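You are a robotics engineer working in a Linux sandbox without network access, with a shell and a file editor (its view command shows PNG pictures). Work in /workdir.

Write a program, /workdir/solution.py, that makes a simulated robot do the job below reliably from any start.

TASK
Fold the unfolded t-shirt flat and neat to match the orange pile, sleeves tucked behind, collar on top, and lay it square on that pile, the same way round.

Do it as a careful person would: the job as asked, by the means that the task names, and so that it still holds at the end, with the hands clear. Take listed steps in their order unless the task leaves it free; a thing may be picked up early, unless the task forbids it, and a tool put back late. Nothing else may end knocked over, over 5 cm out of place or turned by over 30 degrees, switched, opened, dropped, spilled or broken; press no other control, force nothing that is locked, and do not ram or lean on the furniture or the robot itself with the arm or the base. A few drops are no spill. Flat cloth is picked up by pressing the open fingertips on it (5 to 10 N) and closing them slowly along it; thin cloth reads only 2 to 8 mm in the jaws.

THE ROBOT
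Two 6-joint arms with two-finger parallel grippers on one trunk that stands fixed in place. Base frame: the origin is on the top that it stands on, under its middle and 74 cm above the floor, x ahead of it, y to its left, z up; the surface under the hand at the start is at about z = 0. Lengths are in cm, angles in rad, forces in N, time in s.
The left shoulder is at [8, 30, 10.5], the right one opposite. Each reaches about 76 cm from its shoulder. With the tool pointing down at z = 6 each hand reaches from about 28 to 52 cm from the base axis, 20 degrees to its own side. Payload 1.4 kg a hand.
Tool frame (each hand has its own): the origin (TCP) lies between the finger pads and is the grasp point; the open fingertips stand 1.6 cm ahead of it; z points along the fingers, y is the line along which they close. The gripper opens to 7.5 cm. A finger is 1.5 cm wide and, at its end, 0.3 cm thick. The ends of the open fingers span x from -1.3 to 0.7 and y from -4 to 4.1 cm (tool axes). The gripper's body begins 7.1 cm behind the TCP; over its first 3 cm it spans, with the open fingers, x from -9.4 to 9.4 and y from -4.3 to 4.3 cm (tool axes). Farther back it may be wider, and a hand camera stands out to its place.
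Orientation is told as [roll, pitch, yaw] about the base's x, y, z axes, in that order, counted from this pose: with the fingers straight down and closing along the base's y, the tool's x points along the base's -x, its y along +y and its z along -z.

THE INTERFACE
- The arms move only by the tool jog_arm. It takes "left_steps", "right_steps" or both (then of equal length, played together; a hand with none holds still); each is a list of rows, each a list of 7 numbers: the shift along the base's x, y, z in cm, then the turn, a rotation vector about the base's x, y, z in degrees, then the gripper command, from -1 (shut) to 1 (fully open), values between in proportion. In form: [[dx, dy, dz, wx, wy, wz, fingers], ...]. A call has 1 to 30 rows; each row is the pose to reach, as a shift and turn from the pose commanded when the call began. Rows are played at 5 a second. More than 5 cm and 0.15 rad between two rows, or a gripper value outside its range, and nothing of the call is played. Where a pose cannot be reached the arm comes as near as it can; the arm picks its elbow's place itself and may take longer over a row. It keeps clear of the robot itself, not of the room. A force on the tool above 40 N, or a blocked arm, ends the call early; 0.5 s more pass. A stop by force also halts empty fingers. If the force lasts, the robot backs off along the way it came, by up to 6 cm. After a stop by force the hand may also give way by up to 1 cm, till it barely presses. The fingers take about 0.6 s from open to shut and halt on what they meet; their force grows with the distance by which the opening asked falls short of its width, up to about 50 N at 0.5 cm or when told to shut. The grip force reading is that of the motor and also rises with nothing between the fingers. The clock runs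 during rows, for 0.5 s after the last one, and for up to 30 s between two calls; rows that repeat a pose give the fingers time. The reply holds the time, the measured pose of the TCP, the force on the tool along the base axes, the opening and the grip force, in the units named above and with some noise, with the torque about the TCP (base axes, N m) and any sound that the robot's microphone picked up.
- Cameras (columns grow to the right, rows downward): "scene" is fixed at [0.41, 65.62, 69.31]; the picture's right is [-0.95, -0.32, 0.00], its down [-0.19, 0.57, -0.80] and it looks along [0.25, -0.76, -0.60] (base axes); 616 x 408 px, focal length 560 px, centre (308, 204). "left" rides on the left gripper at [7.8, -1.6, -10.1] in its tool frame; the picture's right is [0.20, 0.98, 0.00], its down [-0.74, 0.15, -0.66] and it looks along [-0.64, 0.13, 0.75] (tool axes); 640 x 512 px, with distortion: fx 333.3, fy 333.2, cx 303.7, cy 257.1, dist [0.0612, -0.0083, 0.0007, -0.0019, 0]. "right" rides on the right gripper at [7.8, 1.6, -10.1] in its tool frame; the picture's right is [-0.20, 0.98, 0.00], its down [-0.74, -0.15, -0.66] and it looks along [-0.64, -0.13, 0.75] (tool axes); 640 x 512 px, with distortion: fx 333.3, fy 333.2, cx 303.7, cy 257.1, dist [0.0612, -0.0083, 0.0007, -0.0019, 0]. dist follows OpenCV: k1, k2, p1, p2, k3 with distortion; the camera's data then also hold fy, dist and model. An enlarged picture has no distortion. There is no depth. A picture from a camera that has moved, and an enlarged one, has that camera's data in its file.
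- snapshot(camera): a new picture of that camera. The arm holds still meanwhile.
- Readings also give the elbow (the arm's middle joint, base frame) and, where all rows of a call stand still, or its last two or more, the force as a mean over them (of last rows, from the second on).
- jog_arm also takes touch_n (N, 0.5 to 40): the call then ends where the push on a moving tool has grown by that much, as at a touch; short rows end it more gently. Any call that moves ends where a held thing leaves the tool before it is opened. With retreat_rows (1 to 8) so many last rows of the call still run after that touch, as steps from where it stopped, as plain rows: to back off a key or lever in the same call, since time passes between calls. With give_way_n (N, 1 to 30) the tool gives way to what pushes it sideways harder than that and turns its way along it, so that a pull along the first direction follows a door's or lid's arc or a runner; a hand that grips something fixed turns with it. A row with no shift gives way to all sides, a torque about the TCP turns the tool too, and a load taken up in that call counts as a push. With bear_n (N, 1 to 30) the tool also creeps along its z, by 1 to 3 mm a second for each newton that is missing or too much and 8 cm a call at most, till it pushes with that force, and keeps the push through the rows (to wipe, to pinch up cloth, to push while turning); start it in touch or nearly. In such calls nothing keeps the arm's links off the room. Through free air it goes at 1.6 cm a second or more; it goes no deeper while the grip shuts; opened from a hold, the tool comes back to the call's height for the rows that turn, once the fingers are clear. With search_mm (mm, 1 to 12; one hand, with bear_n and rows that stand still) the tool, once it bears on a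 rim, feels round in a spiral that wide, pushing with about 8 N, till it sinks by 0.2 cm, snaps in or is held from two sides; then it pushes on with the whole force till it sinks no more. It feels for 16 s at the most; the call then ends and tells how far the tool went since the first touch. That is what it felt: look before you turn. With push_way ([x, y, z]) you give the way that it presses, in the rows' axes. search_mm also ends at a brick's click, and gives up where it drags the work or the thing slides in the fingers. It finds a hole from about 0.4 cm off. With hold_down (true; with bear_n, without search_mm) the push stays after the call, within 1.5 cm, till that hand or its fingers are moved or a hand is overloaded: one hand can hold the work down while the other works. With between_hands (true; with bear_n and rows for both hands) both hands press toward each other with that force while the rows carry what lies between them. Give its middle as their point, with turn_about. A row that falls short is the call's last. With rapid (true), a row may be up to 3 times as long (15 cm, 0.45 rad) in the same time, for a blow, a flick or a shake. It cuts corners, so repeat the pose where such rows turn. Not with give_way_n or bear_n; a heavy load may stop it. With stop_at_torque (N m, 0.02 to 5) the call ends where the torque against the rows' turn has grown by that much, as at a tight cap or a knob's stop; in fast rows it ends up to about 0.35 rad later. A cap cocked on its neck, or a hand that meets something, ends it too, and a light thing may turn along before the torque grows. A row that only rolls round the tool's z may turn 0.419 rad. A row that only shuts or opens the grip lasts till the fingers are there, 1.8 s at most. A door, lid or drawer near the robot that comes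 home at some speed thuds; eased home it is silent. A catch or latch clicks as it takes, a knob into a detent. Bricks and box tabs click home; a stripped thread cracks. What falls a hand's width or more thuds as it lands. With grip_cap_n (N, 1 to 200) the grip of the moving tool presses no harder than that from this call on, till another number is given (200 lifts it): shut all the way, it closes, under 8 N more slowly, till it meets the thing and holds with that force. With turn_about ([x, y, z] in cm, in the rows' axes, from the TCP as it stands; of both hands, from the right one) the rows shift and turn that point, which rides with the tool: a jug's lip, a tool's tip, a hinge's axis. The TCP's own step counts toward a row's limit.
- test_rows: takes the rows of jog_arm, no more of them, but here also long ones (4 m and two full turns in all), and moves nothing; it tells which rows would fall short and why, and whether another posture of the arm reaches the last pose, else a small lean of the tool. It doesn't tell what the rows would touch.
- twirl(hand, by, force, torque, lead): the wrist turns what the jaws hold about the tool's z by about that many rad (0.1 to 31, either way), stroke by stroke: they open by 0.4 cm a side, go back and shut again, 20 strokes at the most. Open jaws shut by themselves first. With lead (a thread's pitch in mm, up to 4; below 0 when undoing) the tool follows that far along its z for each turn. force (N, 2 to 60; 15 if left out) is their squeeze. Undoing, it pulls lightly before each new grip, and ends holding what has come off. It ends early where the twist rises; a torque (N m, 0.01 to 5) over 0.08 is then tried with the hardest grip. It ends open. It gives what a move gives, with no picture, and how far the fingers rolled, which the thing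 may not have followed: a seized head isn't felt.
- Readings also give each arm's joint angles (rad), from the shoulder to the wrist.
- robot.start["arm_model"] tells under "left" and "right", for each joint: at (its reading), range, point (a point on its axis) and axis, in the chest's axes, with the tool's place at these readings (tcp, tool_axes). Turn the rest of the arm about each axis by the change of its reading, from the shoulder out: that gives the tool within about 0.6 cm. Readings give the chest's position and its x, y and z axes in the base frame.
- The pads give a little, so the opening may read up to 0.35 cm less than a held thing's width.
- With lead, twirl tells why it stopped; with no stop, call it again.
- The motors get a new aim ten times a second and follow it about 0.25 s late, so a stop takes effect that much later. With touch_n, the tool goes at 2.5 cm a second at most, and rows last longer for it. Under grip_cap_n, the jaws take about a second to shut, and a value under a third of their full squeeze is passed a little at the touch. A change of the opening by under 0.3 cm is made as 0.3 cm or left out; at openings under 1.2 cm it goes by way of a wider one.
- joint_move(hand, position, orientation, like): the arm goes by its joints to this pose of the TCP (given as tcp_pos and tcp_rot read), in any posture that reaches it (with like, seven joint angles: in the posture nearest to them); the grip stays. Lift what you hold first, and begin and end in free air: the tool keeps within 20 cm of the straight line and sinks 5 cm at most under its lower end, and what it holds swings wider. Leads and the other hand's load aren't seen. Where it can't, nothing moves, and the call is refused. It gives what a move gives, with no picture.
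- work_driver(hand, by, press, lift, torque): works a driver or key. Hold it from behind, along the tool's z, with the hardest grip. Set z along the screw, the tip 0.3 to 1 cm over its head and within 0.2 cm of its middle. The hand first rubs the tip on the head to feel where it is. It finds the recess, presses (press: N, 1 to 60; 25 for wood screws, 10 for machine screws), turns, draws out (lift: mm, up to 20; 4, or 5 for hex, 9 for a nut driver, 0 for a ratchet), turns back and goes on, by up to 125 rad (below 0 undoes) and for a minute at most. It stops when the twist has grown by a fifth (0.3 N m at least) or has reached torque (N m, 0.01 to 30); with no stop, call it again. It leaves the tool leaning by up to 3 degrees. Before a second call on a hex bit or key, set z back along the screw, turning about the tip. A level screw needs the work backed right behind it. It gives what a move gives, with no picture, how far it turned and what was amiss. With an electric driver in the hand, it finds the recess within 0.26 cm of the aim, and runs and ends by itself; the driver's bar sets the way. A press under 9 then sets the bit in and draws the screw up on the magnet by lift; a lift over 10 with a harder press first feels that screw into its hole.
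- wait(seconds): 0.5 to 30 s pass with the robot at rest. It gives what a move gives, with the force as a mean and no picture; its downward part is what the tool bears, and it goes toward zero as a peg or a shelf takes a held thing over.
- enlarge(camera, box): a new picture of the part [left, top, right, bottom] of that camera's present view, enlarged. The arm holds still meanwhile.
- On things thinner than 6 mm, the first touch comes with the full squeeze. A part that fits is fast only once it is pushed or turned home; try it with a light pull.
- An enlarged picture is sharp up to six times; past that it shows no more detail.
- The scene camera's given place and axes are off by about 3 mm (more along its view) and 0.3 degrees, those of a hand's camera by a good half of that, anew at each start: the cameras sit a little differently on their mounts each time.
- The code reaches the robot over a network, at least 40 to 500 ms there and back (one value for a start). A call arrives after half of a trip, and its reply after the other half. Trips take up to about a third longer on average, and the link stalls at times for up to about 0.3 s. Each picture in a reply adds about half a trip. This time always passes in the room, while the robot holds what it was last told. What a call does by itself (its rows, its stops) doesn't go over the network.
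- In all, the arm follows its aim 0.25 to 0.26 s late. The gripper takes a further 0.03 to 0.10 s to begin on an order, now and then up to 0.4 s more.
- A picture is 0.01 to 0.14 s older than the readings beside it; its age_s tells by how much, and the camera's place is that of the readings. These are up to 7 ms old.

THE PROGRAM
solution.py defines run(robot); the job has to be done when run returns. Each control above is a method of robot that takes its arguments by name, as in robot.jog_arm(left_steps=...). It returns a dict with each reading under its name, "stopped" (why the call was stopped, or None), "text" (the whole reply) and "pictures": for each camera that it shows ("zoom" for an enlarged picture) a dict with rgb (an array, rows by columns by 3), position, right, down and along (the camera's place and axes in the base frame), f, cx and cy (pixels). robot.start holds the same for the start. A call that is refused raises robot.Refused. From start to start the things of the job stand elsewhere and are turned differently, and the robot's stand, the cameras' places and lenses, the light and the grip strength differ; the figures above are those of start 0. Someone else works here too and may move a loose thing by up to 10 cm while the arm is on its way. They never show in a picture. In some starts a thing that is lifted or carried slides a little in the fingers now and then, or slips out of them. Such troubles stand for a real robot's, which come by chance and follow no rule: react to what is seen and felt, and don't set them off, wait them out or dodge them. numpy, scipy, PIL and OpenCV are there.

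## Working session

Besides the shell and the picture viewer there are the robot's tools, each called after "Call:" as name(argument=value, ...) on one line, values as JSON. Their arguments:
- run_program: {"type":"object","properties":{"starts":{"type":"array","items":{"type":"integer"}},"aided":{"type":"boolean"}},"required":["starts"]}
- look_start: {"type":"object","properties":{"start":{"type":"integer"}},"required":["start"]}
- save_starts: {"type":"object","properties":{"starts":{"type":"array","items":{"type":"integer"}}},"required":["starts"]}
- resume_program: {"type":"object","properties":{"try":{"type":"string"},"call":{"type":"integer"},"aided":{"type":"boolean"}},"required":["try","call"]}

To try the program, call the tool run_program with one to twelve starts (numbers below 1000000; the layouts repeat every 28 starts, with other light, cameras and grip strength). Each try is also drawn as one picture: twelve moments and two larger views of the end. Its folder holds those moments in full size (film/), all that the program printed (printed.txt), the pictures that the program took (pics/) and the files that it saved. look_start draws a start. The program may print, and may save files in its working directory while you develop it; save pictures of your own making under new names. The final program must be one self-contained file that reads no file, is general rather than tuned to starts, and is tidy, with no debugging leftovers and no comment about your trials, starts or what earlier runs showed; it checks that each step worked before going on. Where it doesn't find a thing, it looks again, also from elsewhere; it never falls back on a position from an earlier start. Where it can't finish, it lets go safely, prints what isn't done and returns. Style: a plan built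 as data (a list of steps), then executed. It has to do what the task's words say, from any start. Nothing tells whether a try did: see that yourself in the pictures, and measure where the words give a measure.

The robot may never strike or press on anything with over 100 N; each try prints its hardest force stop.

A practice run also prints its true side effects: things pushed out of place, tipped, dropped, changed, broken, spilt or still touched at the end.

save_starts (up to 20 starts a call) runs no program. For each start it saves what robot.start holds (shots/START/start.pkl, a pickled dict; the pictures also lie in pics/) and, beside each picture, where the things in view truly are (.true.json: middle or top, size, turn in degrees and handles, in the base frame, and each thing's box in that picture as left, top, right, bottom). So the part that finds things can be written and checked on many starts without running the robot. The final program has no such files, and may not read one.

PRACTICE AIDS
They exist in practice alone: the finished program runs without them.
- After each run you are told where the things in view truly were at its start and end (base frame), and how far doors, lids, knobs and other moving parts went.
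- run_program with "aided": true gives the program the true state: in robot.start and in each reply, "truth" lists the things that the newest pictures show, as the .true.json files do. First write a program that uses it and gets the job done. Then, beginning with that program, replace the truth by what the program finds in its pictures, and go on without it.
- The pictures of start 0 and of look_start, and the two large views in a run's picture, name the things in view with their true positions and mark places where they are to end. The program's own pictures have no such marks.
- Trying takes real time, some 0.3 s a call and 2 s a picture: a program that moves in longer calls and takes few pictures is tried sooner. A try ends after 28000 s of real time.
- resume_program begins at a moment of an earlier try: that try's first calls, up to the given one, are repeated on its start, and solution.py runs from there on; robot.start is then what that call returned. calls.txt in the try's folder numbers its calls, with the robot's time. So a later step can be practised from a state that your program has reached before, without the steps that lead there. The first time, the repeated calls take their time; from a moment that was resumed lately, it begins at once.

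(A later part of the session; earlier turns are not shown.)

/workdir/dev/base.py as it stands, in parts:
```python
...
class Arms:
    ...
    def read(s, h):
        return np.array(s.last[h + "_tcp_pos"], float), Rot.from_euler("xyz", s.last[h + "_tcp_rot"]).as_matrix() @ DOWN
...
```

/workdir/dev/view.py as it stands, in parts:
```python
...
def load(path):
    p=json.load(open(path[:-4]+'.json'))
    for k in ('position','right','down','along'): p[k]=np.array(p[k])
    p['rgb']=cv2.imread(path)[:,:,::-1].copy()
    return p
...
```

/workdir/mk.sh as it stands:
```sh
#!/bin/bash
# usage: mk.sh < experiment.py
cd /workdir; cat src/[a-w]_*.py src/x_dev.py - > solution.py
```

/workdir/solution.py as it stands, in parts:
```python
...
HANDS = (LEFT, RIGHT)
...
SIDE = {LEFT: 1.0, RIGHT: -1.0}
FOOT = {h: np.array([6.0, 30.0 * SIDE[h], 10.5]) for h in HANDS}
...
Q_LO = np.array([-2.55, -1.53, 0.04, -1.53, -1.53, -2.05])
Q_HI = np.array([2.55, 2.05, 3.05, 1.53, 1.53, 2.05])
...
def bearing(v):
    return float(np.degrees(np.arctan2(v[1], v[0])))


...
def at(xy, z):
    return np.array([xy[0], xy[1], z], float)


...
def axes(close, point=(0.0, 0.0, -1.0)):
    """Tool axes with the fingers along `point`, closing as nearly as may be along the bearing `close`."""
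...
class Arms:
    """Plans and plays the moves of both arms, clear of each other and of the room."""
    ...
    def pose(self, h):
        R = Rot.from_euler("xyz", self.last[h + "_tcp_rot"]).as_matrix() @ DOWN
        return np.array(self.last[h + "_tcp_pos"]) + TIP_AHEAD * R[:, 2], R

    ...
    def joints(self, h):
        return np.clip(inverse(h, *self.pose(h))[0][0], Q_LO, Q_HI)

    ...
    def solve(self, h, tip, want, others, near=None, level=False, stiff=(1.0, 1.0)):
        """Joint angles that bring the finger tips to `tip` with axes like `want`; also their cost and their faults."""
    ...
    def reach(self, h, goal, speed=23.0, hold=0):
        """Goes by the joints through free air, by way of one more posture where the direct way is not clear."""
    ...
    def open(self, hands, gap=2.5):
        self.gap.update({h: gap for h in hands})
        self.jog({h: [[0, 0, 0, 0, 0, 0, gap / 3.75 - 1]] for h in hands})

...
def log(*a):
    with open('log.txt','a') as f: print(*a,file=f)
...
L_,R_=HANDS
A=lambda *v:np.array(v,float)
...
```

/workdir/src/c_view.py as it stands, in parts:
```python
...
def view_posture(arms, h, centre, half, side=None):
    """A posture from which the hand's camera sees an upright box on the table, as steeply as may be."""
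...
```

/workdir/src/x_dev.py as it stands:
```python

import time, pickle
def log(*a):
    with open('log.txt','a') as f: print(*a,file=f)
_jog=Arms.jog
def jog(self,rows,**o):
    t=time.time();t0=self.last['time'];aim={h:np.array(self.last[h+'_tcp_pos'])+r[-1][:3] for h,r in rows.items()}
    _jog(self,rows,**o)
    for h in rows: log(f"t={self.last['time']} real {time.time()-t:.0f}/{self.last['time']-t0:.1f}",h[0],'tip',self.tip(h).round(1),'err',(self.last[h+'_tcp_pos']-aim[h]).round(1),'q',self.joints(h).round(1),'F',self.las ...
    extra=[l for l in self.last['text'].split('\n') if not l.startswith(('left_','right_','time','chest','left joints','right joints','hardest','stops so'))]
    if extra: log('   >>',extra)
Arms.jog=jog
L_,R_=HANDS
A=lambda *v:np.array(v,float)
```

View /tmp/m.png

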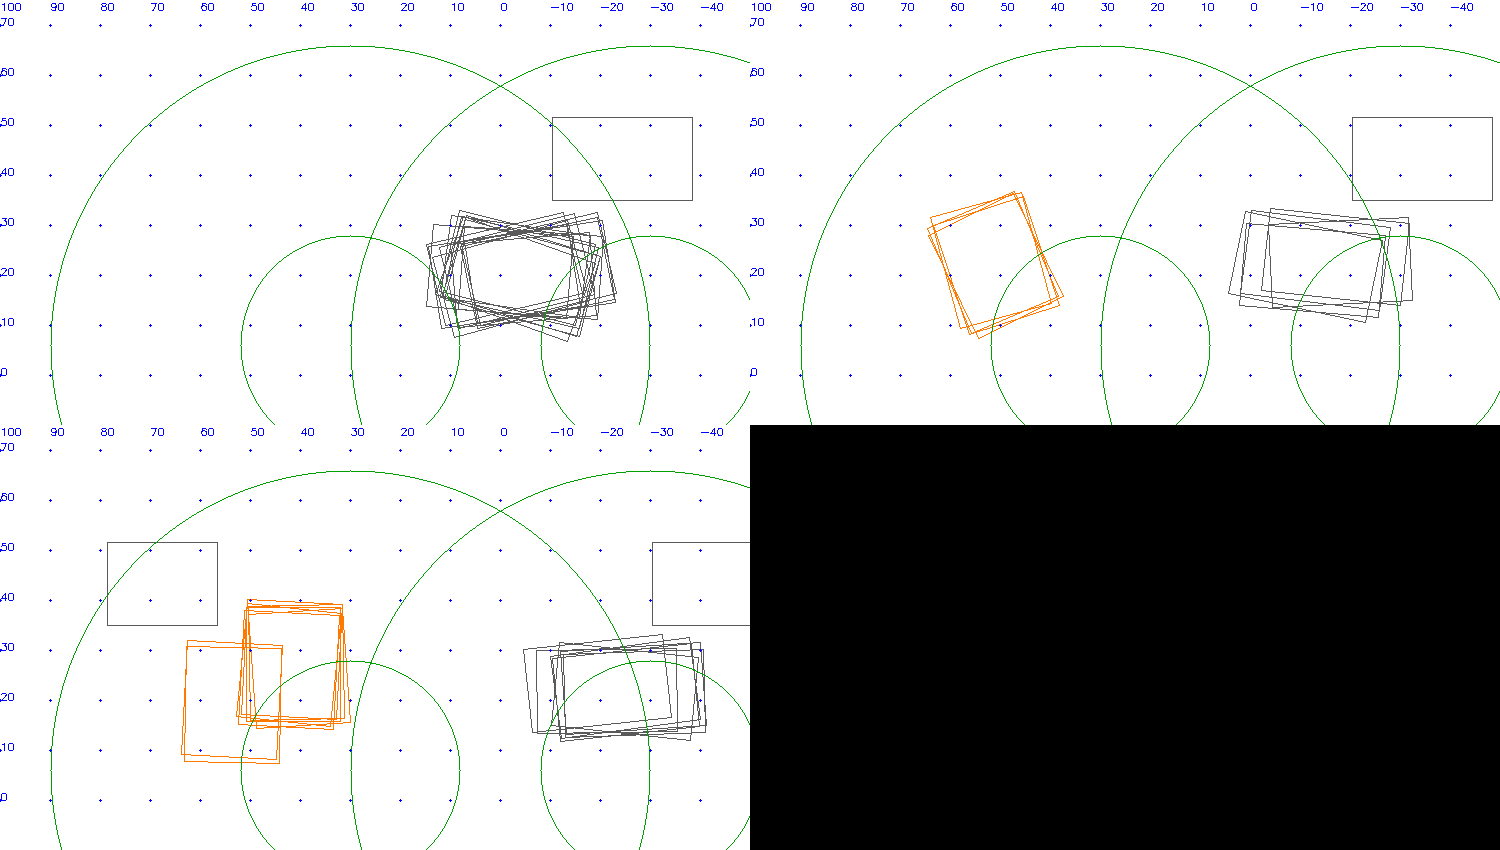

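View /tmp/m2.png

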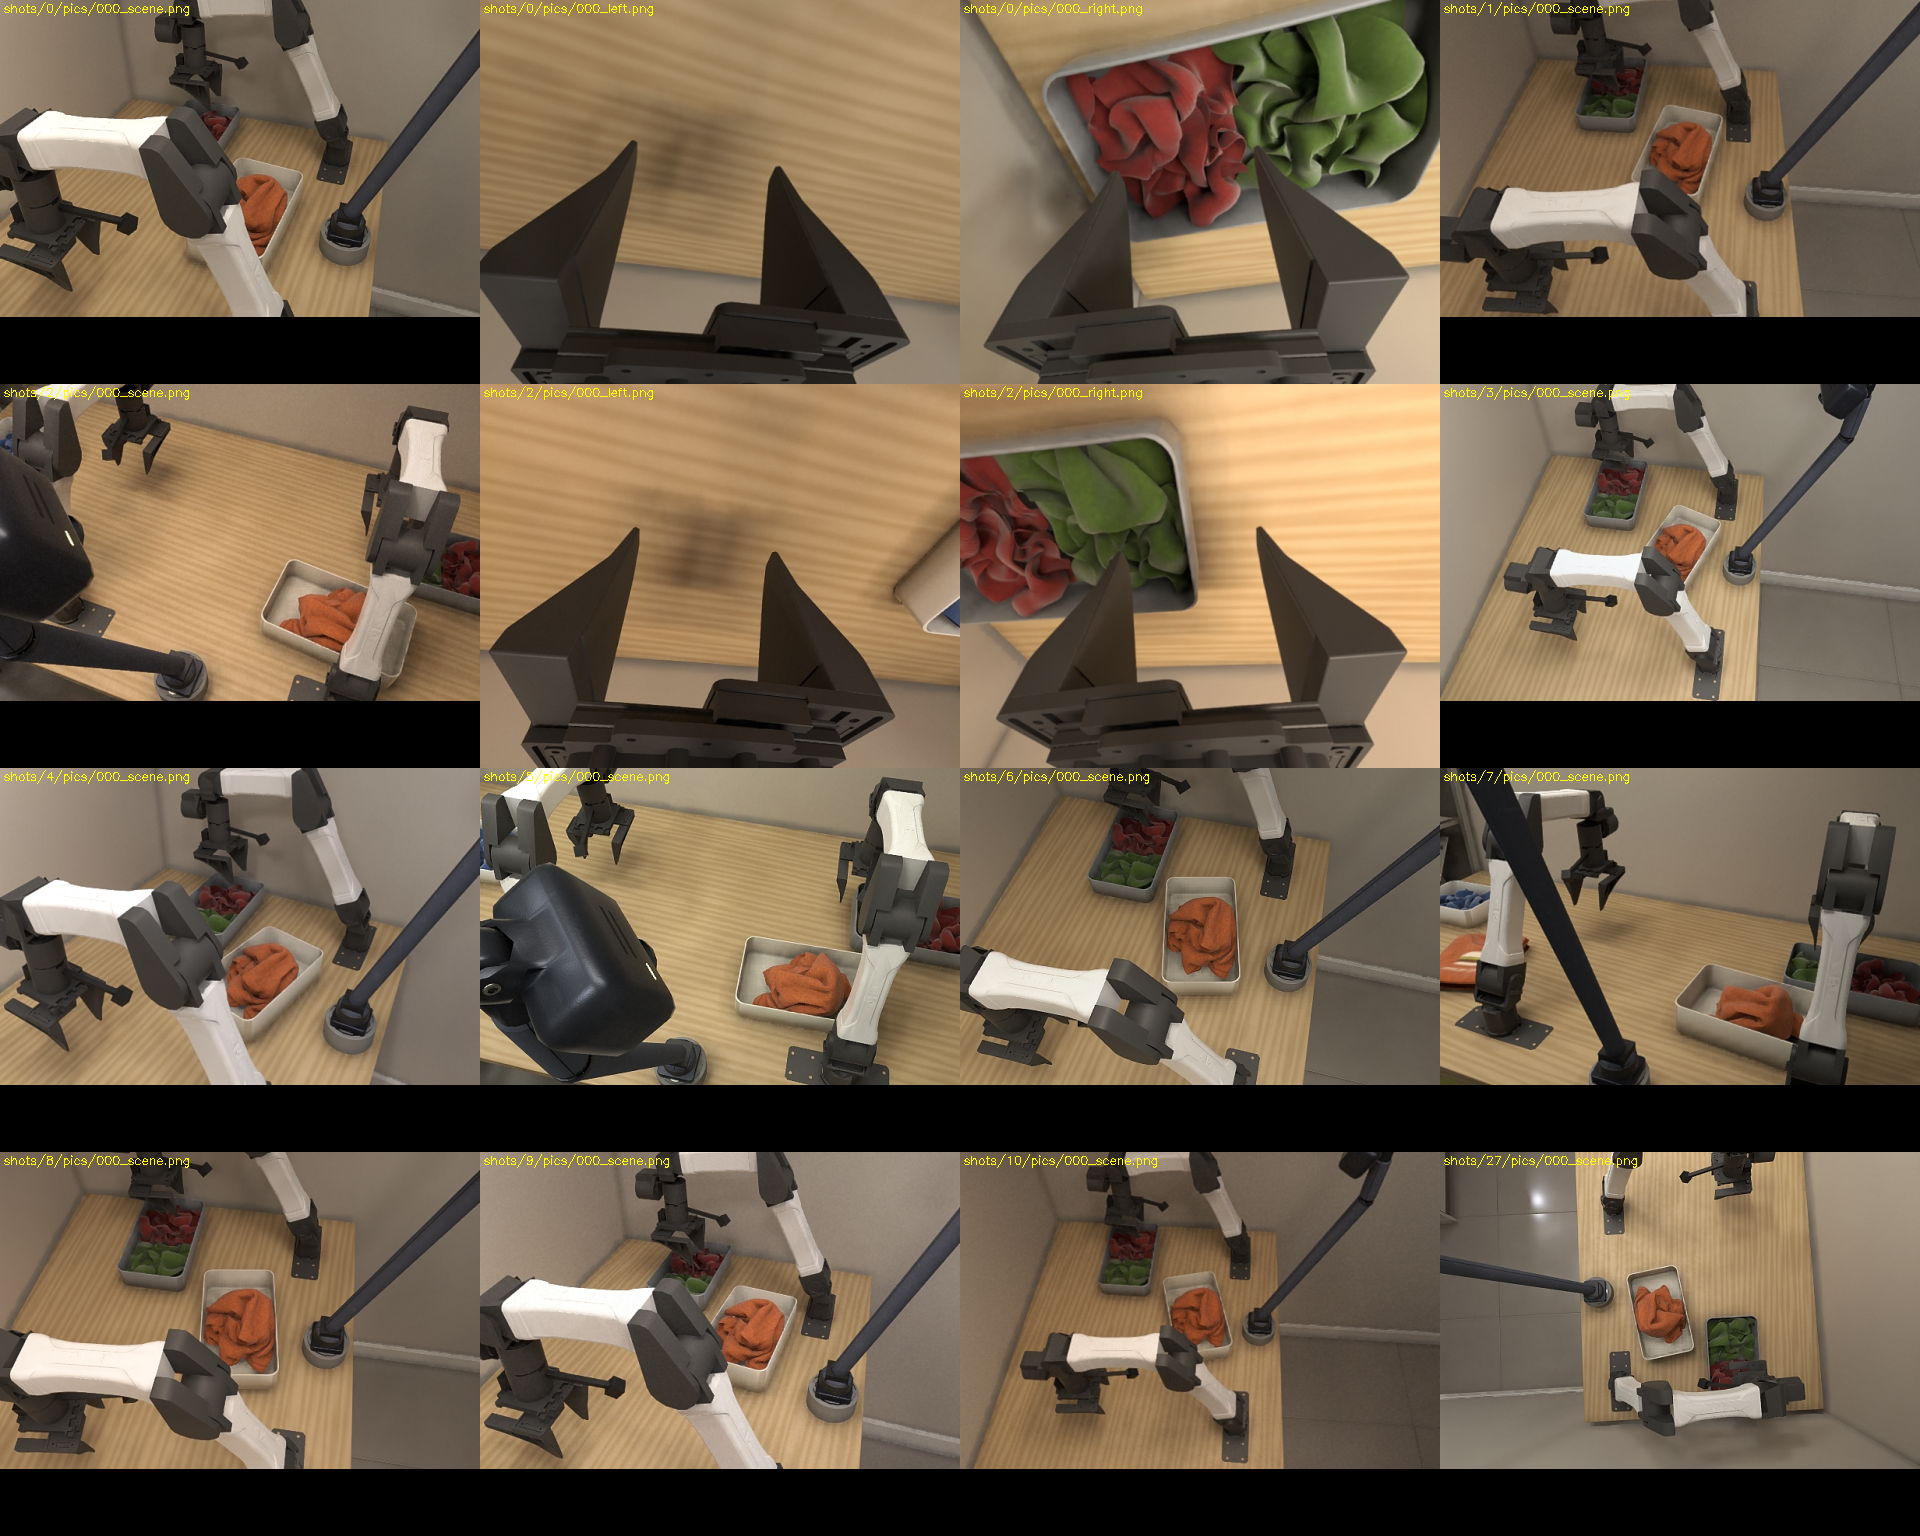

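```bash
cd /workdir; df -h . | tail -1; du -sh runs; cat > dev/fake.py <<'E'
# kinematic stand-in for dry runs
import sys,numpy as np,os,pickle
sys.path.insert(0,'/workdir');os.makedirs('/tmp/fake',exist_ok=True);os.chdir('/tmp/fake');open('log.txt','w').close()
import solution as S
from solution import *
class Fake:
    class Refused(Exception):pass
    def __init__(s,q=None):
        s.t=0;s.arm={h:Arm(h) for h in HANDS};s.q=q or {h:np.array([0,.435,1.265,1.447,0,0]) for h in HANDS};s.g={h:7.5 for h in HANDS}
        s.pics=pickle.load(open('/workdir/shots/0/start.pkl','rb'))['pictures'];s.start=s.r()
    def r(s):
        d={'time':round(s.t,1),'stopped':None,'text':'time','pictures':dict(s.pics,zoom=s.pics['scene'])}
        for h,q in s.q.items():
            tip,R=s.arm[h].pose(q,False);S_=SIDE[h]
            d.update({h+'_tcp_pos':tip-1.6*R[:,2],h+'_joint angles':[-S_*q[0],q[1],0,q[2],q[3],S_*q[4]+np.pi/2,S_*q[5]],h+'_finger_gap':max(.3,s.g[h]),h+'_force':0,h+'_grip_force':0})
        return d
    def jog_arm(s,**k):
        for h in HANDS:
            if h+'_steps' in k:
                n=len(k[h+'_steps']);assert n<=30
                tip,R=s.arm[h].pose(s.q[h],False);p=tip-1.6*R[:,2]
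                for r in np.array(k[h+'_steps']):
                    Rw=Rot.from_rotvec(r[3:6],degrees=True).as_matrix()@R;tw=p+r[:3]+1.6*Rw[:,2]
                    def f(q):
                        t,RR=s.arm[h].pose(q,False);return np.r_[t-tw,20*Rot.from_matrix(RR@Rw.T).as_rotvec()]
                    o=least_squares(f,np.clip(s.q[h],Q_LO+1e-4,Q_HI-1e-4),bounds=(Q_LO,Q_HI),xtol=1e-4,ftol=1e-4);s.q[h]=o.x
                    if o.cost>.1: log('   FAKE short',o.cost)
                s.g[h]=(r[6]+1)*3.75
        s.t+=n*.2+.5
        return s.r()
    def wait(s,**k):return s.r()
    snapshot=enlarge=wait
if __name__=='__main__':
    import time;t=time.time()
    try: run(Fake())
    finally: print(open('log.txt').read(),time.time()-t)
E
./mk.sh <<'E'
def run(robot):
    a=Arms(robot);out=[]
    def keep(kind,p,h=None):
        p=dict(p);p['png']=cv2.imencode('.png',p.pop('rgb'))[1];out.append(dict(kind=kind,pic=p,q={g:a.joints(g) for g in HANDS}))
    def scene(zoom=False):
        keep('scene',robot.snapshot(camera='scene')['pictures']['scene'])
        if zoom:
            H,W=robot.start['pictures']['scene']['rgb'].shape[:2]
            for i in (0,1):
                for j in (0,1): keep('zoom',robot.enlarge(camera='scene',box=[i*W//2,j*H//2,(i+1)*W//2,(j+1)*H//2])['pictures']['zoom'])
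    for c in ('scene',)+HANDS: keep(c,robot.start['pictures'][c])
    def snap(h): keep(h,robot.snapshot(camera=h)['pictures'][h])
    def view(h,c,half,side=None): a.reach(h,view_posture(a,h,A(*c),A(*half),side),hold=2);snap(h)
    def low(h,xy,spin):
        a.reach(h,a.solve(h,at(xy,17),axes(90+bearing(A(*xy)-FOOT[h][:2])+spin))[0],hold=2);snap(h)
    view(L_,(52,55),(15,28));view(L_,(24,62),(17,20))
    scene(True)
    view(R_,(50,0),(15,25),0);view(R_,(50,5),(15,18),1);view(R_,(50,0),(15,18),-1)
    low(R_,(46,-2),0);view(R_,(22,-12),(14,25))
    a.go(R_,(32,-36,22),90)
    view(L_,(22,48),(16,20));scene(True);view(L_,(30,22),(15,25))
    view(L_,(50,10),(15,25),0);view(L_,(48,5),(15,18),1);view(L_,(48,15),(15,18),-1)
    low(L_,(46,12),0);low(L_,(46,12),80);low(L_,(46,12),-80);scene()
    pickle.dump(out,open('survey.pkl','wb'))
E
python3 dev/fake.py
```

```text
/dev/vda        252G  1.9G   80G   3% /
363M	runs
t=5.5 real 0/5.5 l tip [30.2 50.9 36.1] err [-0.  0.  0.] q [ 1.1 -0.2  1.3  1.4 -0.6  2. ] F 0 gap 7.5 0
t=7.2 real 0/1.7 l tip [18.5 55.3 33.6] err [ 0.  0. -0.] q [ 1.5 -0.3  1.4  1.4 -0.3  1.7] F 0 gap 7.5 0
t=9.3 real 0/2.1 r tip [ 27.7 -12.1  27.4] err [ 0. -0.  0.] q [ 0.6 -0.1  1.3  1.4  0.1 -0.2] F 0 gap 7.5 0
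t=14.6 real 0/5.3 r tip [26.  -0.1 38. ] err [-0.  0.  0.] q [ 1.4 -0.   1.1  1.5 -0.7  2. ] F 0 gap 7.5 0
t=19.3 real 0/4.7 r tip [ 30.5 -16.7  31.4] err [ 0. -0.  0.] q [ 0.5 -0.2  1.2  1.5  0.  -0.1] F 0 gap 7.5 0
t=23.8 real 0/4.5 r tip [ 34.1 -25.   41.5] err [-0. -0.  0.] q [-0.3 -0.3  1.2  1.4  0.6 -1.9] F 0 gap 7.5 0
t=28.7 real 0/4.9 r tip [46. -2. 17.] err [-0. -0. -0.] q [0.6 0.8 0.5 1.4 0.  0. ] F 0 gap 7.5 0
t=33.8 real 0/5.1 r tip [ 20.2 -10.2  18.9] err [-0.  0.  0.] q [ 1.4 -0.3  1.9  1.5 -0.5  2. ] F 0 gap 7.5 0
t=39.5 real 0/5.7 r tip [ 32. -36.  22.] err [-0.  0. -0.] q [-0.2 -0.   1.4  1.5  0.   0.2] F 0 gap 7.5 0
t=41.0 real 0/1.5 l tip [22.  50.  23.9] err [-0.  0.  0.] q [ 1.3 -0.3  1.7  1.5 -0.3  1.7] F 0 gap 7.5 0
t=46.3 real 0/5.3 l tip [23.3 33.1 16.9] err [ 0. -0.  0.] q [-0.1 -0.4  1.9  1.4  0.2 -0.2] F 0 gap 7.5 0
t=51.6 real 0/5.3 l tip [24.9 14.3 19.4] err [-0. -0.  0.] q [-1.3 -0.3  2.   1.5  0.6 -2. ] F 0 gap 7.5 0
t=57.1 real 0/5.5 l tip [27.9 14.8 26. ] err [-0.  0. -0.] q [-0.6 -0.2  1.4  1.4 -0.   0.2] F 0 gap 7.5 0
t=61.4 real 0/4.3 l tip [34.3 22.3 41.4] err [-0.  0.  0.] q [ 0.1 -0.3  1.2  1.5 -0.4  2. ] F 0 gap 7.5 0
t=65.9 real 0/4.5 l tip [29.2 19.4 31.2] err [ 0. -0.  0.] q [-0.6 -0.3  1.3  1.4  0.2 -0.2] F 0 gap 7.5 0
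t=70.2 real 0/4.3 l tip [29.7 10.7 36.6] err [-0. -0.  0.] q [-1.2 -0.2  1.4  1.4  0.7 -2. ] F 0 gap 7.5 0
t=75.1 real 0/4.9 l tip [46. 12. 17.] err [0. 0. 0.] q [-0.4  0.6  0.7  1.5  0.   0. ] F 0 gap 7.5 0
t=78.2 real 0/3.1 l tip [46. 12. 17.] err [ 0.  0. -0.] q [-0.3  0.5  0.9  1.5 -0.   1.4] F 0 gap 7.5 0
t=83.5 real 0/5.3 l tip [46. 12. 17.] err [-0.  0. -0.] q [-0.5  0.5  0.9  1.5 -0.  -1.3] F 0 gap 7.5 0
 5.237036228179932
```

Call:
run_program(starts=[0,1,2,3,4,5,6,7,8,9,10,11], aided=true)

```text
start 0: the program ran to its end; ended at 104 s after 45 calls; force stops 0; side effects: none; picture: runs/037_start0/film.png
truly, at the start (base frame, cm): orange t-shirt middle [20.2, 0.0, 3.9], its own corners (two of the hem, then the upper outer ends) [[22.7, 4.9, 0.5], [21.7, -1.6, 0.6], [21.6, -8.6, 0.5], [16.6, 7.1, 0.5]], the middle of its top edge [20.4, -5.5, 4.5], 17% lying open; red napkin middle [43.3, -31.1, 2.0], its own corners [[35.5, -36.4, 2.3], [51.3, -37.0, 0.7], [51.2, -24.7, 0.5], [35.8, -24.8, 1.0]], 24% lying open; napkin tub middle [43.3, -24.5, 3.0], turned -90.0 degrees; green napkin middle [43.4, -17.8, 2.0], its own corners [[36.3, -26.6, 0.6], [50.9, -25.8, 0.6], [51.2, -12.2, 0.7], [35.4, -12.8, 0.5]], 27% lying open; laundry tub middle [20.7, 0.0, 3.5], turned -95.0 degrees
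truly, at the end (base frame, cm): orange t-shirt middle [20.2, 0.0, 3.9], its own corners (two of the hem, then the upper outer ends) [[22.7, 4.9, 0.5], [21.7, -1.6, 0.6], [21.6, -8.6, 0.5], [16.6, 7.1, 0.5]], the middle of its top edge [20.4, -5.5, 4.5], 17% lying open; red napkin middle [43.3, -31.1, 2.0], its own corners [[35.5, -36.4, 2.3], [51.3, -37.0, 0.7], [51.2, -24.7, 0.5], [35.8, -24.8, 1.0]], 24% lying open; napkin tub middle [43.3, -24.5, 3.0], turned -90.0 degrees; green napkin middle [43.4, -17.8, 2.0], its own corners [[36.3, -26.6, 0.6], [50.9, -25.8, 0.6], [51.2, -12.2, 0.7], [35.4, -12.8, 0.5]], 27% lying open; laundry tub middle [20.7, 0.0, 3.5], turned -95.0 degrees

start 1: the program ran to its end; ended at 91 s after 45 calls; force stops 0; side effects: none; picture: runs/037_start1/film.png
truly, at the start (base frame, cm): orange t-shirt middle [21.1, -11.1, 3.9], its own corners (two of the hem, then the upper outer ends) [[24.1, -6.5, 0.5], [22.4, -12.8, 0.6], [21.4, -19.7, 0.5], [18.4, -3.6, 0.5]], the middle of its top edge [20.5, -16.6, 4.5], 17% lying open; green napkin middle [43.4, -27.8, 2.0], its own corners [[36.3, -36.6, 0.6], [50.9, -35.8, 0.6], [51.2, -22.2, 0.7], [35.4, -22.8, 0.5]], 27% lying open; napkin tub middle [43.3, -34.5, 3.0], turned -90.0 degrees; red napkin middle [43.3, -41.1, 2.0], its own corners [[35.5, -46.4, 2.3], [51.3, -47.0, 0.7], [51.2, -34.7, 0.5], [35.8, -34.8, 1.0]], 24% lying open; laundry tub middle [21.6, -11.1, 3.5], turned -102.0 degrees
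truly, at the end (base frame, cm): orange t-shirt middle [21.1, -11.1, 3.9], its own corners (two of the hem, then the upper outer ends) [[24.1, -6.5, 0.5], [22.4, -12.8, 0.6], [21.4, -19.7, 0.5], [18.4, -3.6, 0.5]], the middle of its top edge [20.5, -16.6, 4.5], 17% lying open; napkin tub middle [43.3, -34.5, 3.0], turned -90.0 degrees; red napkin middle [43.3, -41.1, 2.0], its own corners [[35.5, -46.4, 2.3], [51.3, -47.0, 0.7], [51.2, -34.7, 0.5], [35.8, -34.8, 1.0]], 24% lying open; green napkin middle [43.4, -27.8, 2.0], its own corners [[36.3, -36.6, 0.6], [50.9, -35.8, 0.6], [51.2, -22.2, 0.7], [35.4, -22.8, 0.5]], 27% lying open; laundry tub middle [21.6, -11.1, 3.5], turned -102.0 degrees

start 2: the program ran to its end; ended at 104 s after 45 calls; force stops 0; side effects: none; picture: runs/037_start2/film.png
truly, at the start (base frame, cm): orange t-shirt middle [21.1, -25.0, 3.9], its own corners (two of the hem, then the upper outer ends) [[23.8, -20.2, 0.5], [22.6, -26.6, 0.6], [22.3, -33.6, 0.5], [17.8, -17.8, 0.5]], the middle of its top edge [21.2, -30.5, 4.5], 17% lying open; green napkin middle [43.4, -37.8, 2.0], its own corners [[36.3, -46.6, 0.6], [50.9, -45.8, 0.6], [51.2, -32.2, 0.7], [35.4, -32.8, 0.5]], 27% lying open; napkin tub middle [43.3, -44.5, 3.0], turned -90.0 degrees; laundry tub middle [21.7, -25.0, 3.5], turned -96.0 degrees; red napkin middle [43.3, -51.1, 2.0], its own corners [[35.5, -56.4, 2.3], [51.3, -57.0, 0.7], [51.2, -44.7, 0.5], [35.8, -44.8, 1.0]], 24% lying open; towel tub middle [43.3, 67.5, 3.0], turned -90.0 degrees; blue tea towel middle [43.7, 67.7, 2.0], its own corners [[51.2, 58.5, 1.2], [47.4, 78.1, 0.5], [35.8, 77.5, 2.2], [35.4, 58.4, 4.4]], 25% lying open
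truly, at the end (base frame, cm): orange t-shirt middle [21.1, -25.0, 3.9], its own corners (two of the hem, then the upper outer ends) [[23.8, -20.2, 0.5], [22.6, -26.6, 0.6], [22.3, -33.6, 0.5], [17.8, -17.8, 0.5]], the middle of its top edge [21.2, -30.5, 4.5], 17% lying open; green napkin middle [43.4, -37.8, 2.0], its own corners [[36.3, -46.6, 0.6], [50.9, -45.8, 0.6], [51.2, -32.2, 0.7], [35.4, -32.8, 0.5]], 27% lying open; laundry tub middle [21.7, -25.0, 3.5], turned -96.0 degrees; napkin tub middle [43.3, -44.5, 3.0], turned -90.0 degrees; red napkin middle [43.3, -51.1, 2.0], its own corners [[35.5, -56.4, 2.3], [51.3, -57.0, 0.7], [51.2, -44.7, 0.5], [35.8, -44.8, 1.0]], 24% lying open

start 3: the program ran to its end; ended at 92 s after 45 calls; force stops 0; side effects: none; picture: runs/037_start3/film.png
truly, at the start (base frame, cm): orange t-shirt middle [18.7, -3.0, 3.9], its own corners (two of the hem, then the upper outer ends) [[22.4, 1.0, 0.5], [19.7, -4.9, 0.6], [17.7, -11.6, 0.5], [17.1, 4.8, 0.5]], the middle of its top edge [17.3, -8.4, 4.5], 18% lying open; red napkin middle [43.3, -31.1, 2.0], its own corners [[35.5, -36.4, 2.3], [51.3, -37.0, 0.7], [51.2, -24.7, 0.5], [35.8, -24.8, 1.0]], 24% lying open; napkin tub middle [43.3, -24.5, 3.0], turned -90.0 degrees; green napkin middle [43.4, -17.8, 2.0], its own corners [[36.3, -26.6, 0.6], [50.9, -25.8, 0.6], [51.2, -12.2, 0.7], [35.4, -12.8, 0.5]], 27% lying open; laundry tub middle [19.2, -3.1, 3.5], turned -110.0 degrees
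truly, at the end (base frame, cm): orange t-shirt middle [18.7, -3.0, 3.9], its own corners (two of the hem, then the upper outer ends) [[22.4, 1.0, 0.5], [19.7, -4.9, 0.6], [17.7, -11.6, 0.5], [17.1, 4.8, 0.5]], the middle of its top edge [17.3, -8.4, 4.5], 18% lying open; red napkin middle [43.3, -31.1, 2.0], its own corners [[35.5, -36.4, 2.3], [51.3, -37.0, 0.7], [51.2, -24.7, 0.5], [35.8, -24.8, 1.0]], 24% lying open; napkin tub middle [43.3, -24.5, 3.0], turned -90.0 degrees; green napkin middle [43.4, -17.8, 2.0], its own corners [[36.3, -26.6, 0.6], [50.9, -25.8, 0.6], [51.2, -12.2, 0.7], [35.4, -12.8, 0.5]], 27% lying open; laundry tub middle [19.2, -3.1, 3.5], turned -110.0 degrees

start 4: the program ran to its end; ended at 96 s after 45 calls; force stops 0; side effects: none; picture: runs/037_start4/film.png
truly, at the start (base frame, cm): orange t-shirt middle [20.9, -3.5, 3.9], its own corners (two of the hem, then the upper outer ends) [[24.1, 1.0, 0.5], [22.1, -5.3, 0.6], [20.9, -12.2, 0.5], [18.4, 4.1, 0.5]], the middle of its top edge [20.2, -9.0, 4.5], 17% lying open; red napkin middle [43.3, -31.1, 2.0], its own corners [[35.5, -36.4, 2.3], [51.3, -37.0, 0.7], [51.2, -24.7, 0.5], [35.8, -24.8, 1.0]], 24% lying open; napkin tub middle [43.3, -24.5, 3.0], turned -90.0 degrees; green napkin middle [43.4, -17.8, 2.0], its own corners [[36.3, -26.6, 0.6], [50.9, -25.8, 0.6], [51.2, -12.2, 0.7], [35.4, -12.8, 0.5]], 27% lying open; laundry tub middle [21.4, -3.5, 3.5], turned -104.0 degrees
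truly, at the end (base frame, cm): orange t-shirt middle [20.9, -3.5, 3.9], its own corners (two of the hem, then the upper outer ends) [[24.1, 1.0, 0.5], [22.1, -5.3, 0.6], [20.9, -12.2, 0.5], [18.4, 4.1, 0.5]], the middle of its top edge [20.2, -9.0, 4.5], 17% lying open; red napkin middle [43.3, -31.1, 2.0], its own corners [[35.5, -36.4, 2.3], [51.3, -37.0, 0.7], [51.2, -24.7, 0.5], [35.8, -24.8, 1.0]], 24% lying open; napkin tub middle [43.3, -24.5, 3.0], turned -90.0 degrees; green napkin middle [43.4, -17.8, 2.0], its own corners [[36.3, -26.6, 0.6], [50.9, -25.8, 0.6], [51.2, -12.2, 0.7], [35.4, -12.8, 0.5]], 27% lying open; laundry tub middle [21.4, -3.5, 3.5], turned -104.0 degrees

start 5: the program ran to its end; ended at 92 s after 45 calls; force stops 0; side effects: none; picture: runs/037_start5/film.png
truly, at the start (base frame, cm): orange t-shirt middle [21.3, -21.5, 3.9], its own corners (two of the hem, then the upper outer ends) [[23.2, -16.3, 0.5], [22.9, -22.9, 0.6], [23.6, -29.8, 0.5], [17.0, -14.8, 0.5]], the middle of its top edge [22.0, -26.9, 4.5], 17% lying open; green napkin middle [43.4, -37.8, 2.0], its own corners [[36.3, -46.6, 0.6], [50.9, -45.8, 0.6], [51.2, -32.2, 0.7], [35.4, -32.8, 0.5]], 27% lying open; napkin tub middle [43.3, -44.5, 3.0], turned -90.0 degrees; folded orange t-shirt middle [26.3, 40.1, 3.1], turned -86.0 degrees; folded orange t-shirt middle [27.5, 40.7, 1.0], turned -89.0 degrees; laundry tub middle [21.8, -21.4, 3.5], turned -89.0 degrees; red napkin middle [43.3, -51.1, 2.0], its own corners [[35.5, -56.4, 2.3], [51.3, -57.0, 0.7], [51.2, -44.7, 0.5], [35.8, -44.8, 1.0]], 24% lying open; towel tub middle [43.3, 67.5, 3.0], turned -90.0 degrees; blue tea towel middle [43.7, 67.7, 2.0], its own corners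 [[51.2, 58.5, 1.2], [47.4, 78.1, 0.5], [35.8, 77.5, 2.2], [35.4, 58.4, 4.4]], 25% lying open
truly, at the end (base frame, cm): orange t-shirt middle [21.3, -21.5, 3.9], its own corners (two of the hem, then the upper outer ends) [[23.2, -16.3, 0.5], [22.9, -22.9, 0.6], [23.6, -29.8, 0.5], [17.0, -14.8, 0.5]], the middle of its top edge [22.0, -26.9, 4.5], 17% lying open; green napkin middle [43.4, -37.8, 2.0], its own corners [[36.3, -46.6, 0.6], [50.9, -45.8, 0.6], [51.2, -32.2, 0.7], [35.4, -32.8, 0.5]], 27% lying open; napkin tub middle [43.3, -44.5, 3.0], turned -90.0 degrees; laundry tub middle [21.8, -21.4, 3.5], turned -89.0 degrees; red napkin middle [43.3, -51.1, 2.0], its own corners [[35.5, -56.4, 2.3], [51.3, -57.0, 0.7], [51.2, -44.7, 0.5], [35.8, -44.8, 1.0]], 24% lying open

start 6: the program ran to its end; ended at 91 s after 45 calls; force stops 0; side effects: none; picture: runs/037_start6/film.png
truly, at the start (base frame, cm): orange t-shirt middle [20.3, -3.6, 3.9], its own corners (two of the hem, then the upper outer ends) [[21.1, 1.9, 0.5], [22.2, -4.6, 0.6], [24.3, -11.2, 0.5], [14.6, 2.0, 0.5]], the middle of its top edge [22.2, -8.7, 4.5], 17% lying open; red napkin middle [43.3, -31.1, 2.0], its own corners [[35.5, -36.4, 2.3], [51.3, -37.0, 0.7], [51.2, -24.7, 0.5], [35.8, -24.8, 1.0]], 24% lying open; napkin tub middle [43.3, -24.5, 3.0], turned -90.0 degrees; green napkin middle [43.4, -17.8, 2.0], its own corners [[36.3, -26.6, 0.6], [50.9, -25.8, 0.6], [51.2, -12.2, 0.7], [35.4, -12.8, 0.5]], 27% lying open; laundry tub middle [20.8, -3.4, 3.5], turned -76.0 degrees
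truly, at the end (base frame, cm): orange t-shirt middle [20.3, -3.6, 3.9], its own corners (two of the hem, then the upper outer ends) [[21.1, 1.9, 0.5], [22.2, -4.6, 0.6], [24.3, -11.2, 0.5], [14.6, 2.0, 0.5]], the middle of its top edge [22.2, -8.7, 4.5], 17% lying open; red napkin middle [43.3, -31.1, 2.0], its own corners [[35.5, -36.4, 2.3], [51.3, -37.0, 0.7], [51.2, -24.7, 0.5], [35.8, -24.8, 1.0]], 24% lying open; napkin tub middle [43.3, -24.5, 3.0], turned -90.0 degrees; green napkin middle [43.4, -17.8, 2.0], its own corners [[36.3, -26.6, 0.6], [50.9, -25.8, 0.6], [51.2, -12.2, 0.7], [35.4, -12.8, 0.5]], 27% lying open; laundry tub middle [20.8, -3.4, 3.5], turned -76.0 degrees

start 7: the program ran to its end; ended at 105 s after 45 calls; force stops 0; side effects: none; picture: runs/037_start7/film.png
truly, at the start (base frame, cm): orange t-shirt middle [23.1, -17.2, 3.9], its own corners (two of the hem, then the upper outer ends) [[25.7, -12.3, 0.5], [24.6, -18.8, 0.6], [24.3, -25.8, 0.5], [19.7, -10.0, 0.5]], the middle of its top edge [23.2, -22.7, 4.5], 17% lying open; green napkin middle [43.4, -27.8, 2.0], its own corners [[36.3, -36.6, 0.6], [50.9, -35.8, 0.6], [51.2, -22.2, 0.7], [35.4, -22.8, 0.5]], 27% lying open; napkin tub middle [43.3, -34.5, 3.0], turned -90.0 degrees; red napkin middle [43.3, -41.1, 2.0], its own corners [[35.5, -46.4, 2.3], [51.3, -47.0, 0.7], [51.2, -34.7, 0.5], [35.8, -34.8, 1.0]], 24% lying open; laundry tub middle [23.6, -17.1, 3.5], turned -96.0 degrees; folded orange t-shirt middle [21.9, 50.7, 3.1], turned -72.0 degrees; folded orange t-shirt middle [22.9, 51.8, 1.0], turned -75.0 degrees
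truly, at the end (base frame, cm): orange t-shirt middle [23.1, -17.2, 3.9], its own corners (two of the hem, then the upper outer ends) [[25.7, -12.3, 0.5], [24.6, -18.8, 0.6], [24.3, -25.8, 0.5], [19.7, -10.0, 0.5]], the middle of its top edge [23.2, -22.7, 4.5], 17% lying open; napkin tub middle [43.3, -34.5, 3.0], turned -90.0 degrees; red napkin middle [43.3, -41.1, 2.0], its own corners [[35.5, -46.4, 2.3], [51.3, -47.0, 0.7], [51.2, -34.7, 0.5], [35.8, -34.8, 1.0]], 24% lying open; green napkin middle [43.4, -27.8, 2.0], its own corners [[36.3, -36.6, 0.6], [50.9, -35.8, 0.6], [51.2, -22.2, 0.7], [35.4, -22.8, 0.5]], 27% lying open; laundry tub middle [23.6, -17.1, 3.5], turned -96.0 degrees

start 8: the program ran to its end; ended at 114 s after 45 calls; force stops 0; side effects: none; picture: runs/037_start8/film.png
truly, at the start (base frame, cm): orange t-shirt middle [19.2, -1.1, 3.9], its own corners (two of the hem, then the upper outer ends) [[20.5, 4.3, 0.5], [21.1, -2.2, 0.6], [22.6, -9.0, 0.5], [14.1, 5.0, 0.5]], the middle of its top edge [20.7, -6.4, 4.5], 17% lying open; red napkin middle [43.3, -31.1, 2.0], its own corners [[35.5, -36.4, 2.3], [51.3, -37.0, 0.7], [51.2, -24.7, 0.5], [35.8, -24.8, 1.0]], 24% lying open; napkin tub middle [43.3, -24.5, 3.0], turned -90.0 degrees; green napkin middle [43.4, -17.8, 2.0], its own corners [[36.3, -26.6, 0.6], [50.9, -25.8, 0.6], [51.2, -12.2, 0.7], [35.4, -12.8, 0.5]], 27% lying open; laundry tub middle [19.7, -0.9, 3.5], turned -81.0 degrees
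truly, at the end (base frame, cm): orange t-shirt middle [19.2, -1.1, 3.9], its own corners (two of the hem, then the upper outer ends) [[20.5, 4.3, 0.5], [21.1, -2.2, 0.6], [22.6, -9.0, 0.5], [14.1, 5.0, 0.5]], the middle of its top edge [20.7, -6.4, 4.5], 17% lying open; red napkin middle [43.3, -31.1, 2.0], its own corners [[35.5, -36.4, 2.3], [51.3, -37.0, 0.7], [51.2, -24.7, 0.5], [35.8, -24.8, 1.0]], 24% lying open; napkin tub middle [43.3, -24.5, 3.0], turned -90.0 degrees; green napkin middle [43.4, -17.8, 2.0], its own corners [[36.3, -26.6, 0.6], [50.9, -25.8, 0.6], [51.2, -12.2, 0.7], [35.4, -12.8, 0.5]], 27% lying open; laundry tub middle [19.7, -0.9, 3.5], turned -81.0 degrees

start 9: the program ran to its end; ended at 92 s after 45 calls; force stops 0; side effects: none; picture: runs/037_start9/film.png
truly, at the start (base frame, cm): orange t-shirt middle [20.4, -12.6, 3.9], its own corners (two of the hem, then the upper outer ends) [[22.9, -7.7, 0.5], [21.9, -14.1, 0.6], [21.8, -21.1, 0.5], [16.8, -5.5, 0.5]], the middle of its top edge [20.6, -18.1, 4.5], 17% lying open; green napkin middle [43.4, -27.8, 2.0], its own corners [[36.3, -36.6, 0.6], [50.9, -35.8, 0.6], [51.2, -22.2, 0.7], [35.4, -22.8, 0.5]], 27% lying open; napkin tub middle [43.3, -34.5, 3.0], turned -90.0 degrees; red napkin middle [43.3, -41.1, 2.0], its own corners [[35.5, -46.4, 2.3], [51.3, -47.0, 0.7], [51.2, -34.7, 0.5], [35.8, -34.8, 1.0]], 24% lying open; laundry tub middle [20.9, -12.5, 3.5], turned -95.0 degrees
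truly, at the end (base frame, cm): orange t-shirt middle [20.4, -12.6, 3.9], its own corners (two of the hem, then the upper outer ends) [[22.9, -7.7, 0.5], [21.9, -14.1, 0.6], [21.8, -21.1, 0.5], [16.8, -5.5, 0.5]], the middle of its top edge [20.6, -18.1, 4.5], 17% lying open; napkin tub middle [43.3, -34.5, 3.0], turned -90.0 degrees; red napkin middle [43.3, -41.1, 2.0], its own corners [[35.5, -46.4, 2.3], [51.3, -47.0, 0.7], [51.2, -34.7, 0.5], [35.8, -34.8, 1.0]], 24% lying open; green napkin middle [43.4, -27.8, 2.0], its own corners [[36.3, -36.6, 0.6], [50.9, -35.8, 0.6], [51.2, -22.2, 0.7], [35.4, -22.8, 0.5]], 27% lying open; laundry tub middle [20.9, -12.5, 3.5], turned -95.0 degrees

start 10: the program ran to its end; ended at 93 s after 45 calls; force stops 0; side effects: none; picture: runs/037_start10/film.png
truly, at the start (base frame, cm): orange t-shirt middle [18.8, -2.4, 3.9], its own corners (two of the hem, then the upper outer ends) [[19.4, 3.1, 0.5], [20.7, -3.4, 0.6], [23.0, -10.0, 0.5], [13.0, 3.1, 0.5]], the middle of its top edge [20.7, -7.6, 4.5], 17% lying open; red napkin middle [43.3, -31.1, 2.0], its own corners [[35.5, -36.4, 2.3], [51.3, -37.0, 0.7], [51.2, -24.7, 0.5], [35.8, -24.8, 1.0]], 24% lying open; napkin tub middle [43.3, -24.5, 3.0], turned -90.0 degrees; green napkin middle [43.4, -17.8, 2.0], its own corners [[36.3, -26.6, 0.6], [50.9, -25.8, 0.6], [51.2, -12.2, 0.7], [35.4, -12.8, 0.5]], 27% lying open; laundry tub middle [19.2, -2.2, 3.5], turned -75.0 degrees
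truly, at the end (base frame, cm): orange t-shirt middle [18.8, -2.4, 3.9], its own corners (two of the hem, then the upper outer ends) [[19.4, 3.1, 0.5], [20.7, -3.4, 0.6], [23.0, -10.0, 0.5], [13.0, 3.1, 0.5]], the middle of its top edge [20.7, -7.6, 4.5], 17% lying open; red napkin middle [43.3, -31.1, 2.0], its own corners [[35.5, -36.4, 2.3], [51.3, -37.0, 0.7], [51.2, -24.7, 0.5], [35.8, -24.8, 1.0]], 24% lying open; napkin tub middle [43.3, -24.5, 3.0], turned -90.0 degrees; green napkin middle [43.4, -17.8, 2.0], its own corners [[36.3, -26.6, 0.6], [50.9, -25.8, 0.6], [51.2, -12.2, 0.7], [35.4, -12.8, 0.5]], 27% lying open; laundry tub middle [19.2, -2.2, 3.5], turned -75.0 degrees

start 11: the program ran to its end; ended at 89 s after 45 calls; force stops 0; side effects: none; picture: runs/037_start11/film.png
truly, at the start (base frame, cm): orange t-shirt middle [18.5, -4.9, 3.9], its own corners (two of the hem, then the upper outer ends) [[20.1, 0.4, 0.5], [20.2, -6.2, 0.6], [21.3, -13.0, 0.5], [13.8, 1.6, 0.5]], the middle of its top edge [19.6, -10.2, 4.5], 17% lying open; red napkin middle [43.3, -31.1, 2.0], its own corners [[35.5, -36.4, 2.3], [51.3, -37.0, 0.7], [51.2, -24.7, 0.5], [35.8, -24.8, 1.0]], 24% lying open; napkin tub middle [43.3, -24.5, 3.0], turned -90.0 degrees; green napkin middle [43.4, -17.8, 2.0], its own corners [[36.3, -26.6, 0.6], [50.9, -25.8, 0.6], [51.2, -12.2, 0.7], [35.4, -12.8, 0.5]], 27% lying open; laundry tub middle [19.0, -4.7, 3.5], turned -85.0 degrees
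truly, at the end (base frame, cm): orange t-shirt middle [18.5, -4.9, 3.9], its own corners (two of the hem, then the upper outer ends) [[20.1, 0.4, 0.5], [20.2, -6.2, 0.6], [21.3, -13.0, 0.5], [13.8, 1.6, 0.5]], the middle of its top edge [19.6, -10.2, 4.5], 17% lying open; red napkin middle [43.3, -31.1, 2.0], its own corners [[35.5, -36.4, 2.3], [51.3, -37.0, 0.7], [51.2, -24.7, 0.5], [35.8, -24.8, 1.0]], 24% lying open; napkin tub middle [43.3, -24.5, 3.0], turned -90.0 degrees; green napkin middle [43.4, -17.8, 2.0], its own corners [[36.3, -26.6, 0.6], [50.9, -25.8, 0.6], [51.2, -12.2, 0.7], [35.4, -12.8, 0.5]], 27% lying open; laundry tub middle [19.0, -4.7, 3.5], turned -85.0 degrees
```

```bash
cd /workdir; ls runs | tail -14; cat $(ls -d runs/* | tail -1)/log.txt
```

```text
035_start27
036_start27
037_start0
037_start1
037_start10
037_start11
037_start2
037_start3
037_start4
037_start5
037_start6
037_start7
037_start8
037_start9
t=5.8 real 3/5.8 l tip [30.2 50.9 36. ] err [-0.   0.1 -0.1] q [ 1.1 -0.2  1.3  1.4 -0.6  2. ] F [0.0, 0.5, -1.8] gap 7.51 0.0
t=8.0 real 1/2.2 l tip [18.5 55.3 33.7] err [-0.  -0.1  0.1] q [ 1.5 -0.3  1.4  1.4 -0.3  1.7] F [0.1, 0.6, 1.4] gap 7.51 0.2
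t=11.3 real 1/3.3 r tip [ 27.6 -12.1  27.4] err [-0.2  0.   0. ] q [ 0.6 -0.2  1.3  1.4  0.1 -0.2] F [-1.9, 0.2, -1.1] gap 7.51 0.0
t=17.0 real 3/5.7 r tip [26.2 -0.2 37.8] err [ 0.2 -0.  -0.2] q [ 1.4 -0.   1.2  1.4 -0.7  2. ] F [0.7, 0.0, -0.4] gap 7.51 0.1
t=22.0 real 2/5.0 r tip [ 30.5 -16.9  31.4] err [-0.1 -0.1  0.1] q [ 0.5 -0.2  1.2  1.5  0.  -0.1] F [0.9, 1.1, 3.6] gap 7.51 0.0
t=26.6 real 3/4.6 r tip [ 34.1 -24.9  41.4] err [-0.   0.1 -0.1] q [-0.3 -0.3  1.3  1.4  0.6 -1.9] F [-0.6, 1.4, -5.6] gap 7.51 0.1
t=31.9 real 3/5.3 r tip [45.9 -1.8 17. ] err [-0.   0.2  0.1] q [ 0.6  0.8  0.5  1.4  0.  -0. ] F [6.1, 3.8, 2.2] gap 7.51 0.1
t=37.6 real 3/5.7 r tip [ 20.3 -10.4  19.1] err [ 0.  -0.2  0.2] q [ 1.4 -0.4  1.9  1.5 -0.4  2. ] F [-0.8, 1.0, 1.7] gap 7.51 0.2
t=43.4 real 3/5.8 r tip [ 32.  -36.1  22. ] err [-0.1 -0.1 -0.1] q [-0.2 -0.   1.4  1.5  0.   0.2] F [0.0, 0.2, -2.2] gap 7.51 0.1
t=45.3 real 1/1.9 l tip [22. 50. 24.] err [-0.   0.   0.1] q [ 1.3 -0.4  1.7  1.4 -0.3  1.7] F [0.7, 1.3, 1.9] gap 7.51 0.0
t=52.0 real 3/6.7 l tip [23.5 33.1 17. ] err [ 0.1 -0.   0. ] q [-0.1 -0.3  1.9  1.4  0.2 -0.2] F [-0.4, 0.6, -0.8] gap 7.51 0.0
t=57.4 real 3/5.4 l tip [24.8 14.3 19.3] err [-0.1 -0.  -0.1] q [-1.3 -0.4  2.   1.4  0.6 -2. ] F [0.1, -1.7, 1.8] gap 7.51 0.0
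t=63.3 real 3/5.9 l tip [27.9 14.8 26.1] err [0.1 0.  0.2] q [-0.6 -0.2  1.4  1.4 -0.   0.2] F [0.3, 0.5, -0.2] gap 7.51 0.0
t=68.0 real 2/4.7 l tip [34.3 22.3 41.3] err [-0.   0.  -0.1] q [ 0.1 -0.3  1.2  1.4 -0.4  2. ] F [-0.1, -0.5, -1.7] gap 7.51 0.1
t=72.9 real 2/4.9 l tip [29.1 19.4 31.3] err [-0.  -0.   0.1] q [-0.6 -0.3  1.3  1.4  0.2 -0.2] F [-1.5, 0.3, -4.3] gap 7.51 0.1
t=77.3 real 2/4.4 l tip [29.7 10.7 36.6] err [ 0. -0. -0.] q [-1.2 -0.2  1.4  1.4  0.7 -2. ] F [0.8, 0.7, -1.5] gap 7.51 0.0
t=82.5 real 3/5.2 l tip [46.  12.2 17.1] err [0.  0.1 0. ] q [-0.4  0.6  0.7  1.5  0.   0. ] F [-3.1, 1.4, -2.3] gap 7.51 0.0
t=85.9 real 2/3.4 l tip [46.  12.  16.8] err [-0.1 -0.  -0.1] q [-0.3  0.5  0.9  1.5 -0.   1.4] F [4.2, -1.2, 2.3] gap 7.51 0.1
t=91.5 real 3/5.6 l tip [45.9 12.  17.1] err [-0.1  0.   0.1] q [-0.5  0.5  0.9  1.5 -0.  -1.3] F [3.7, -2.0, 2.3] gap 7.51 0.0
```

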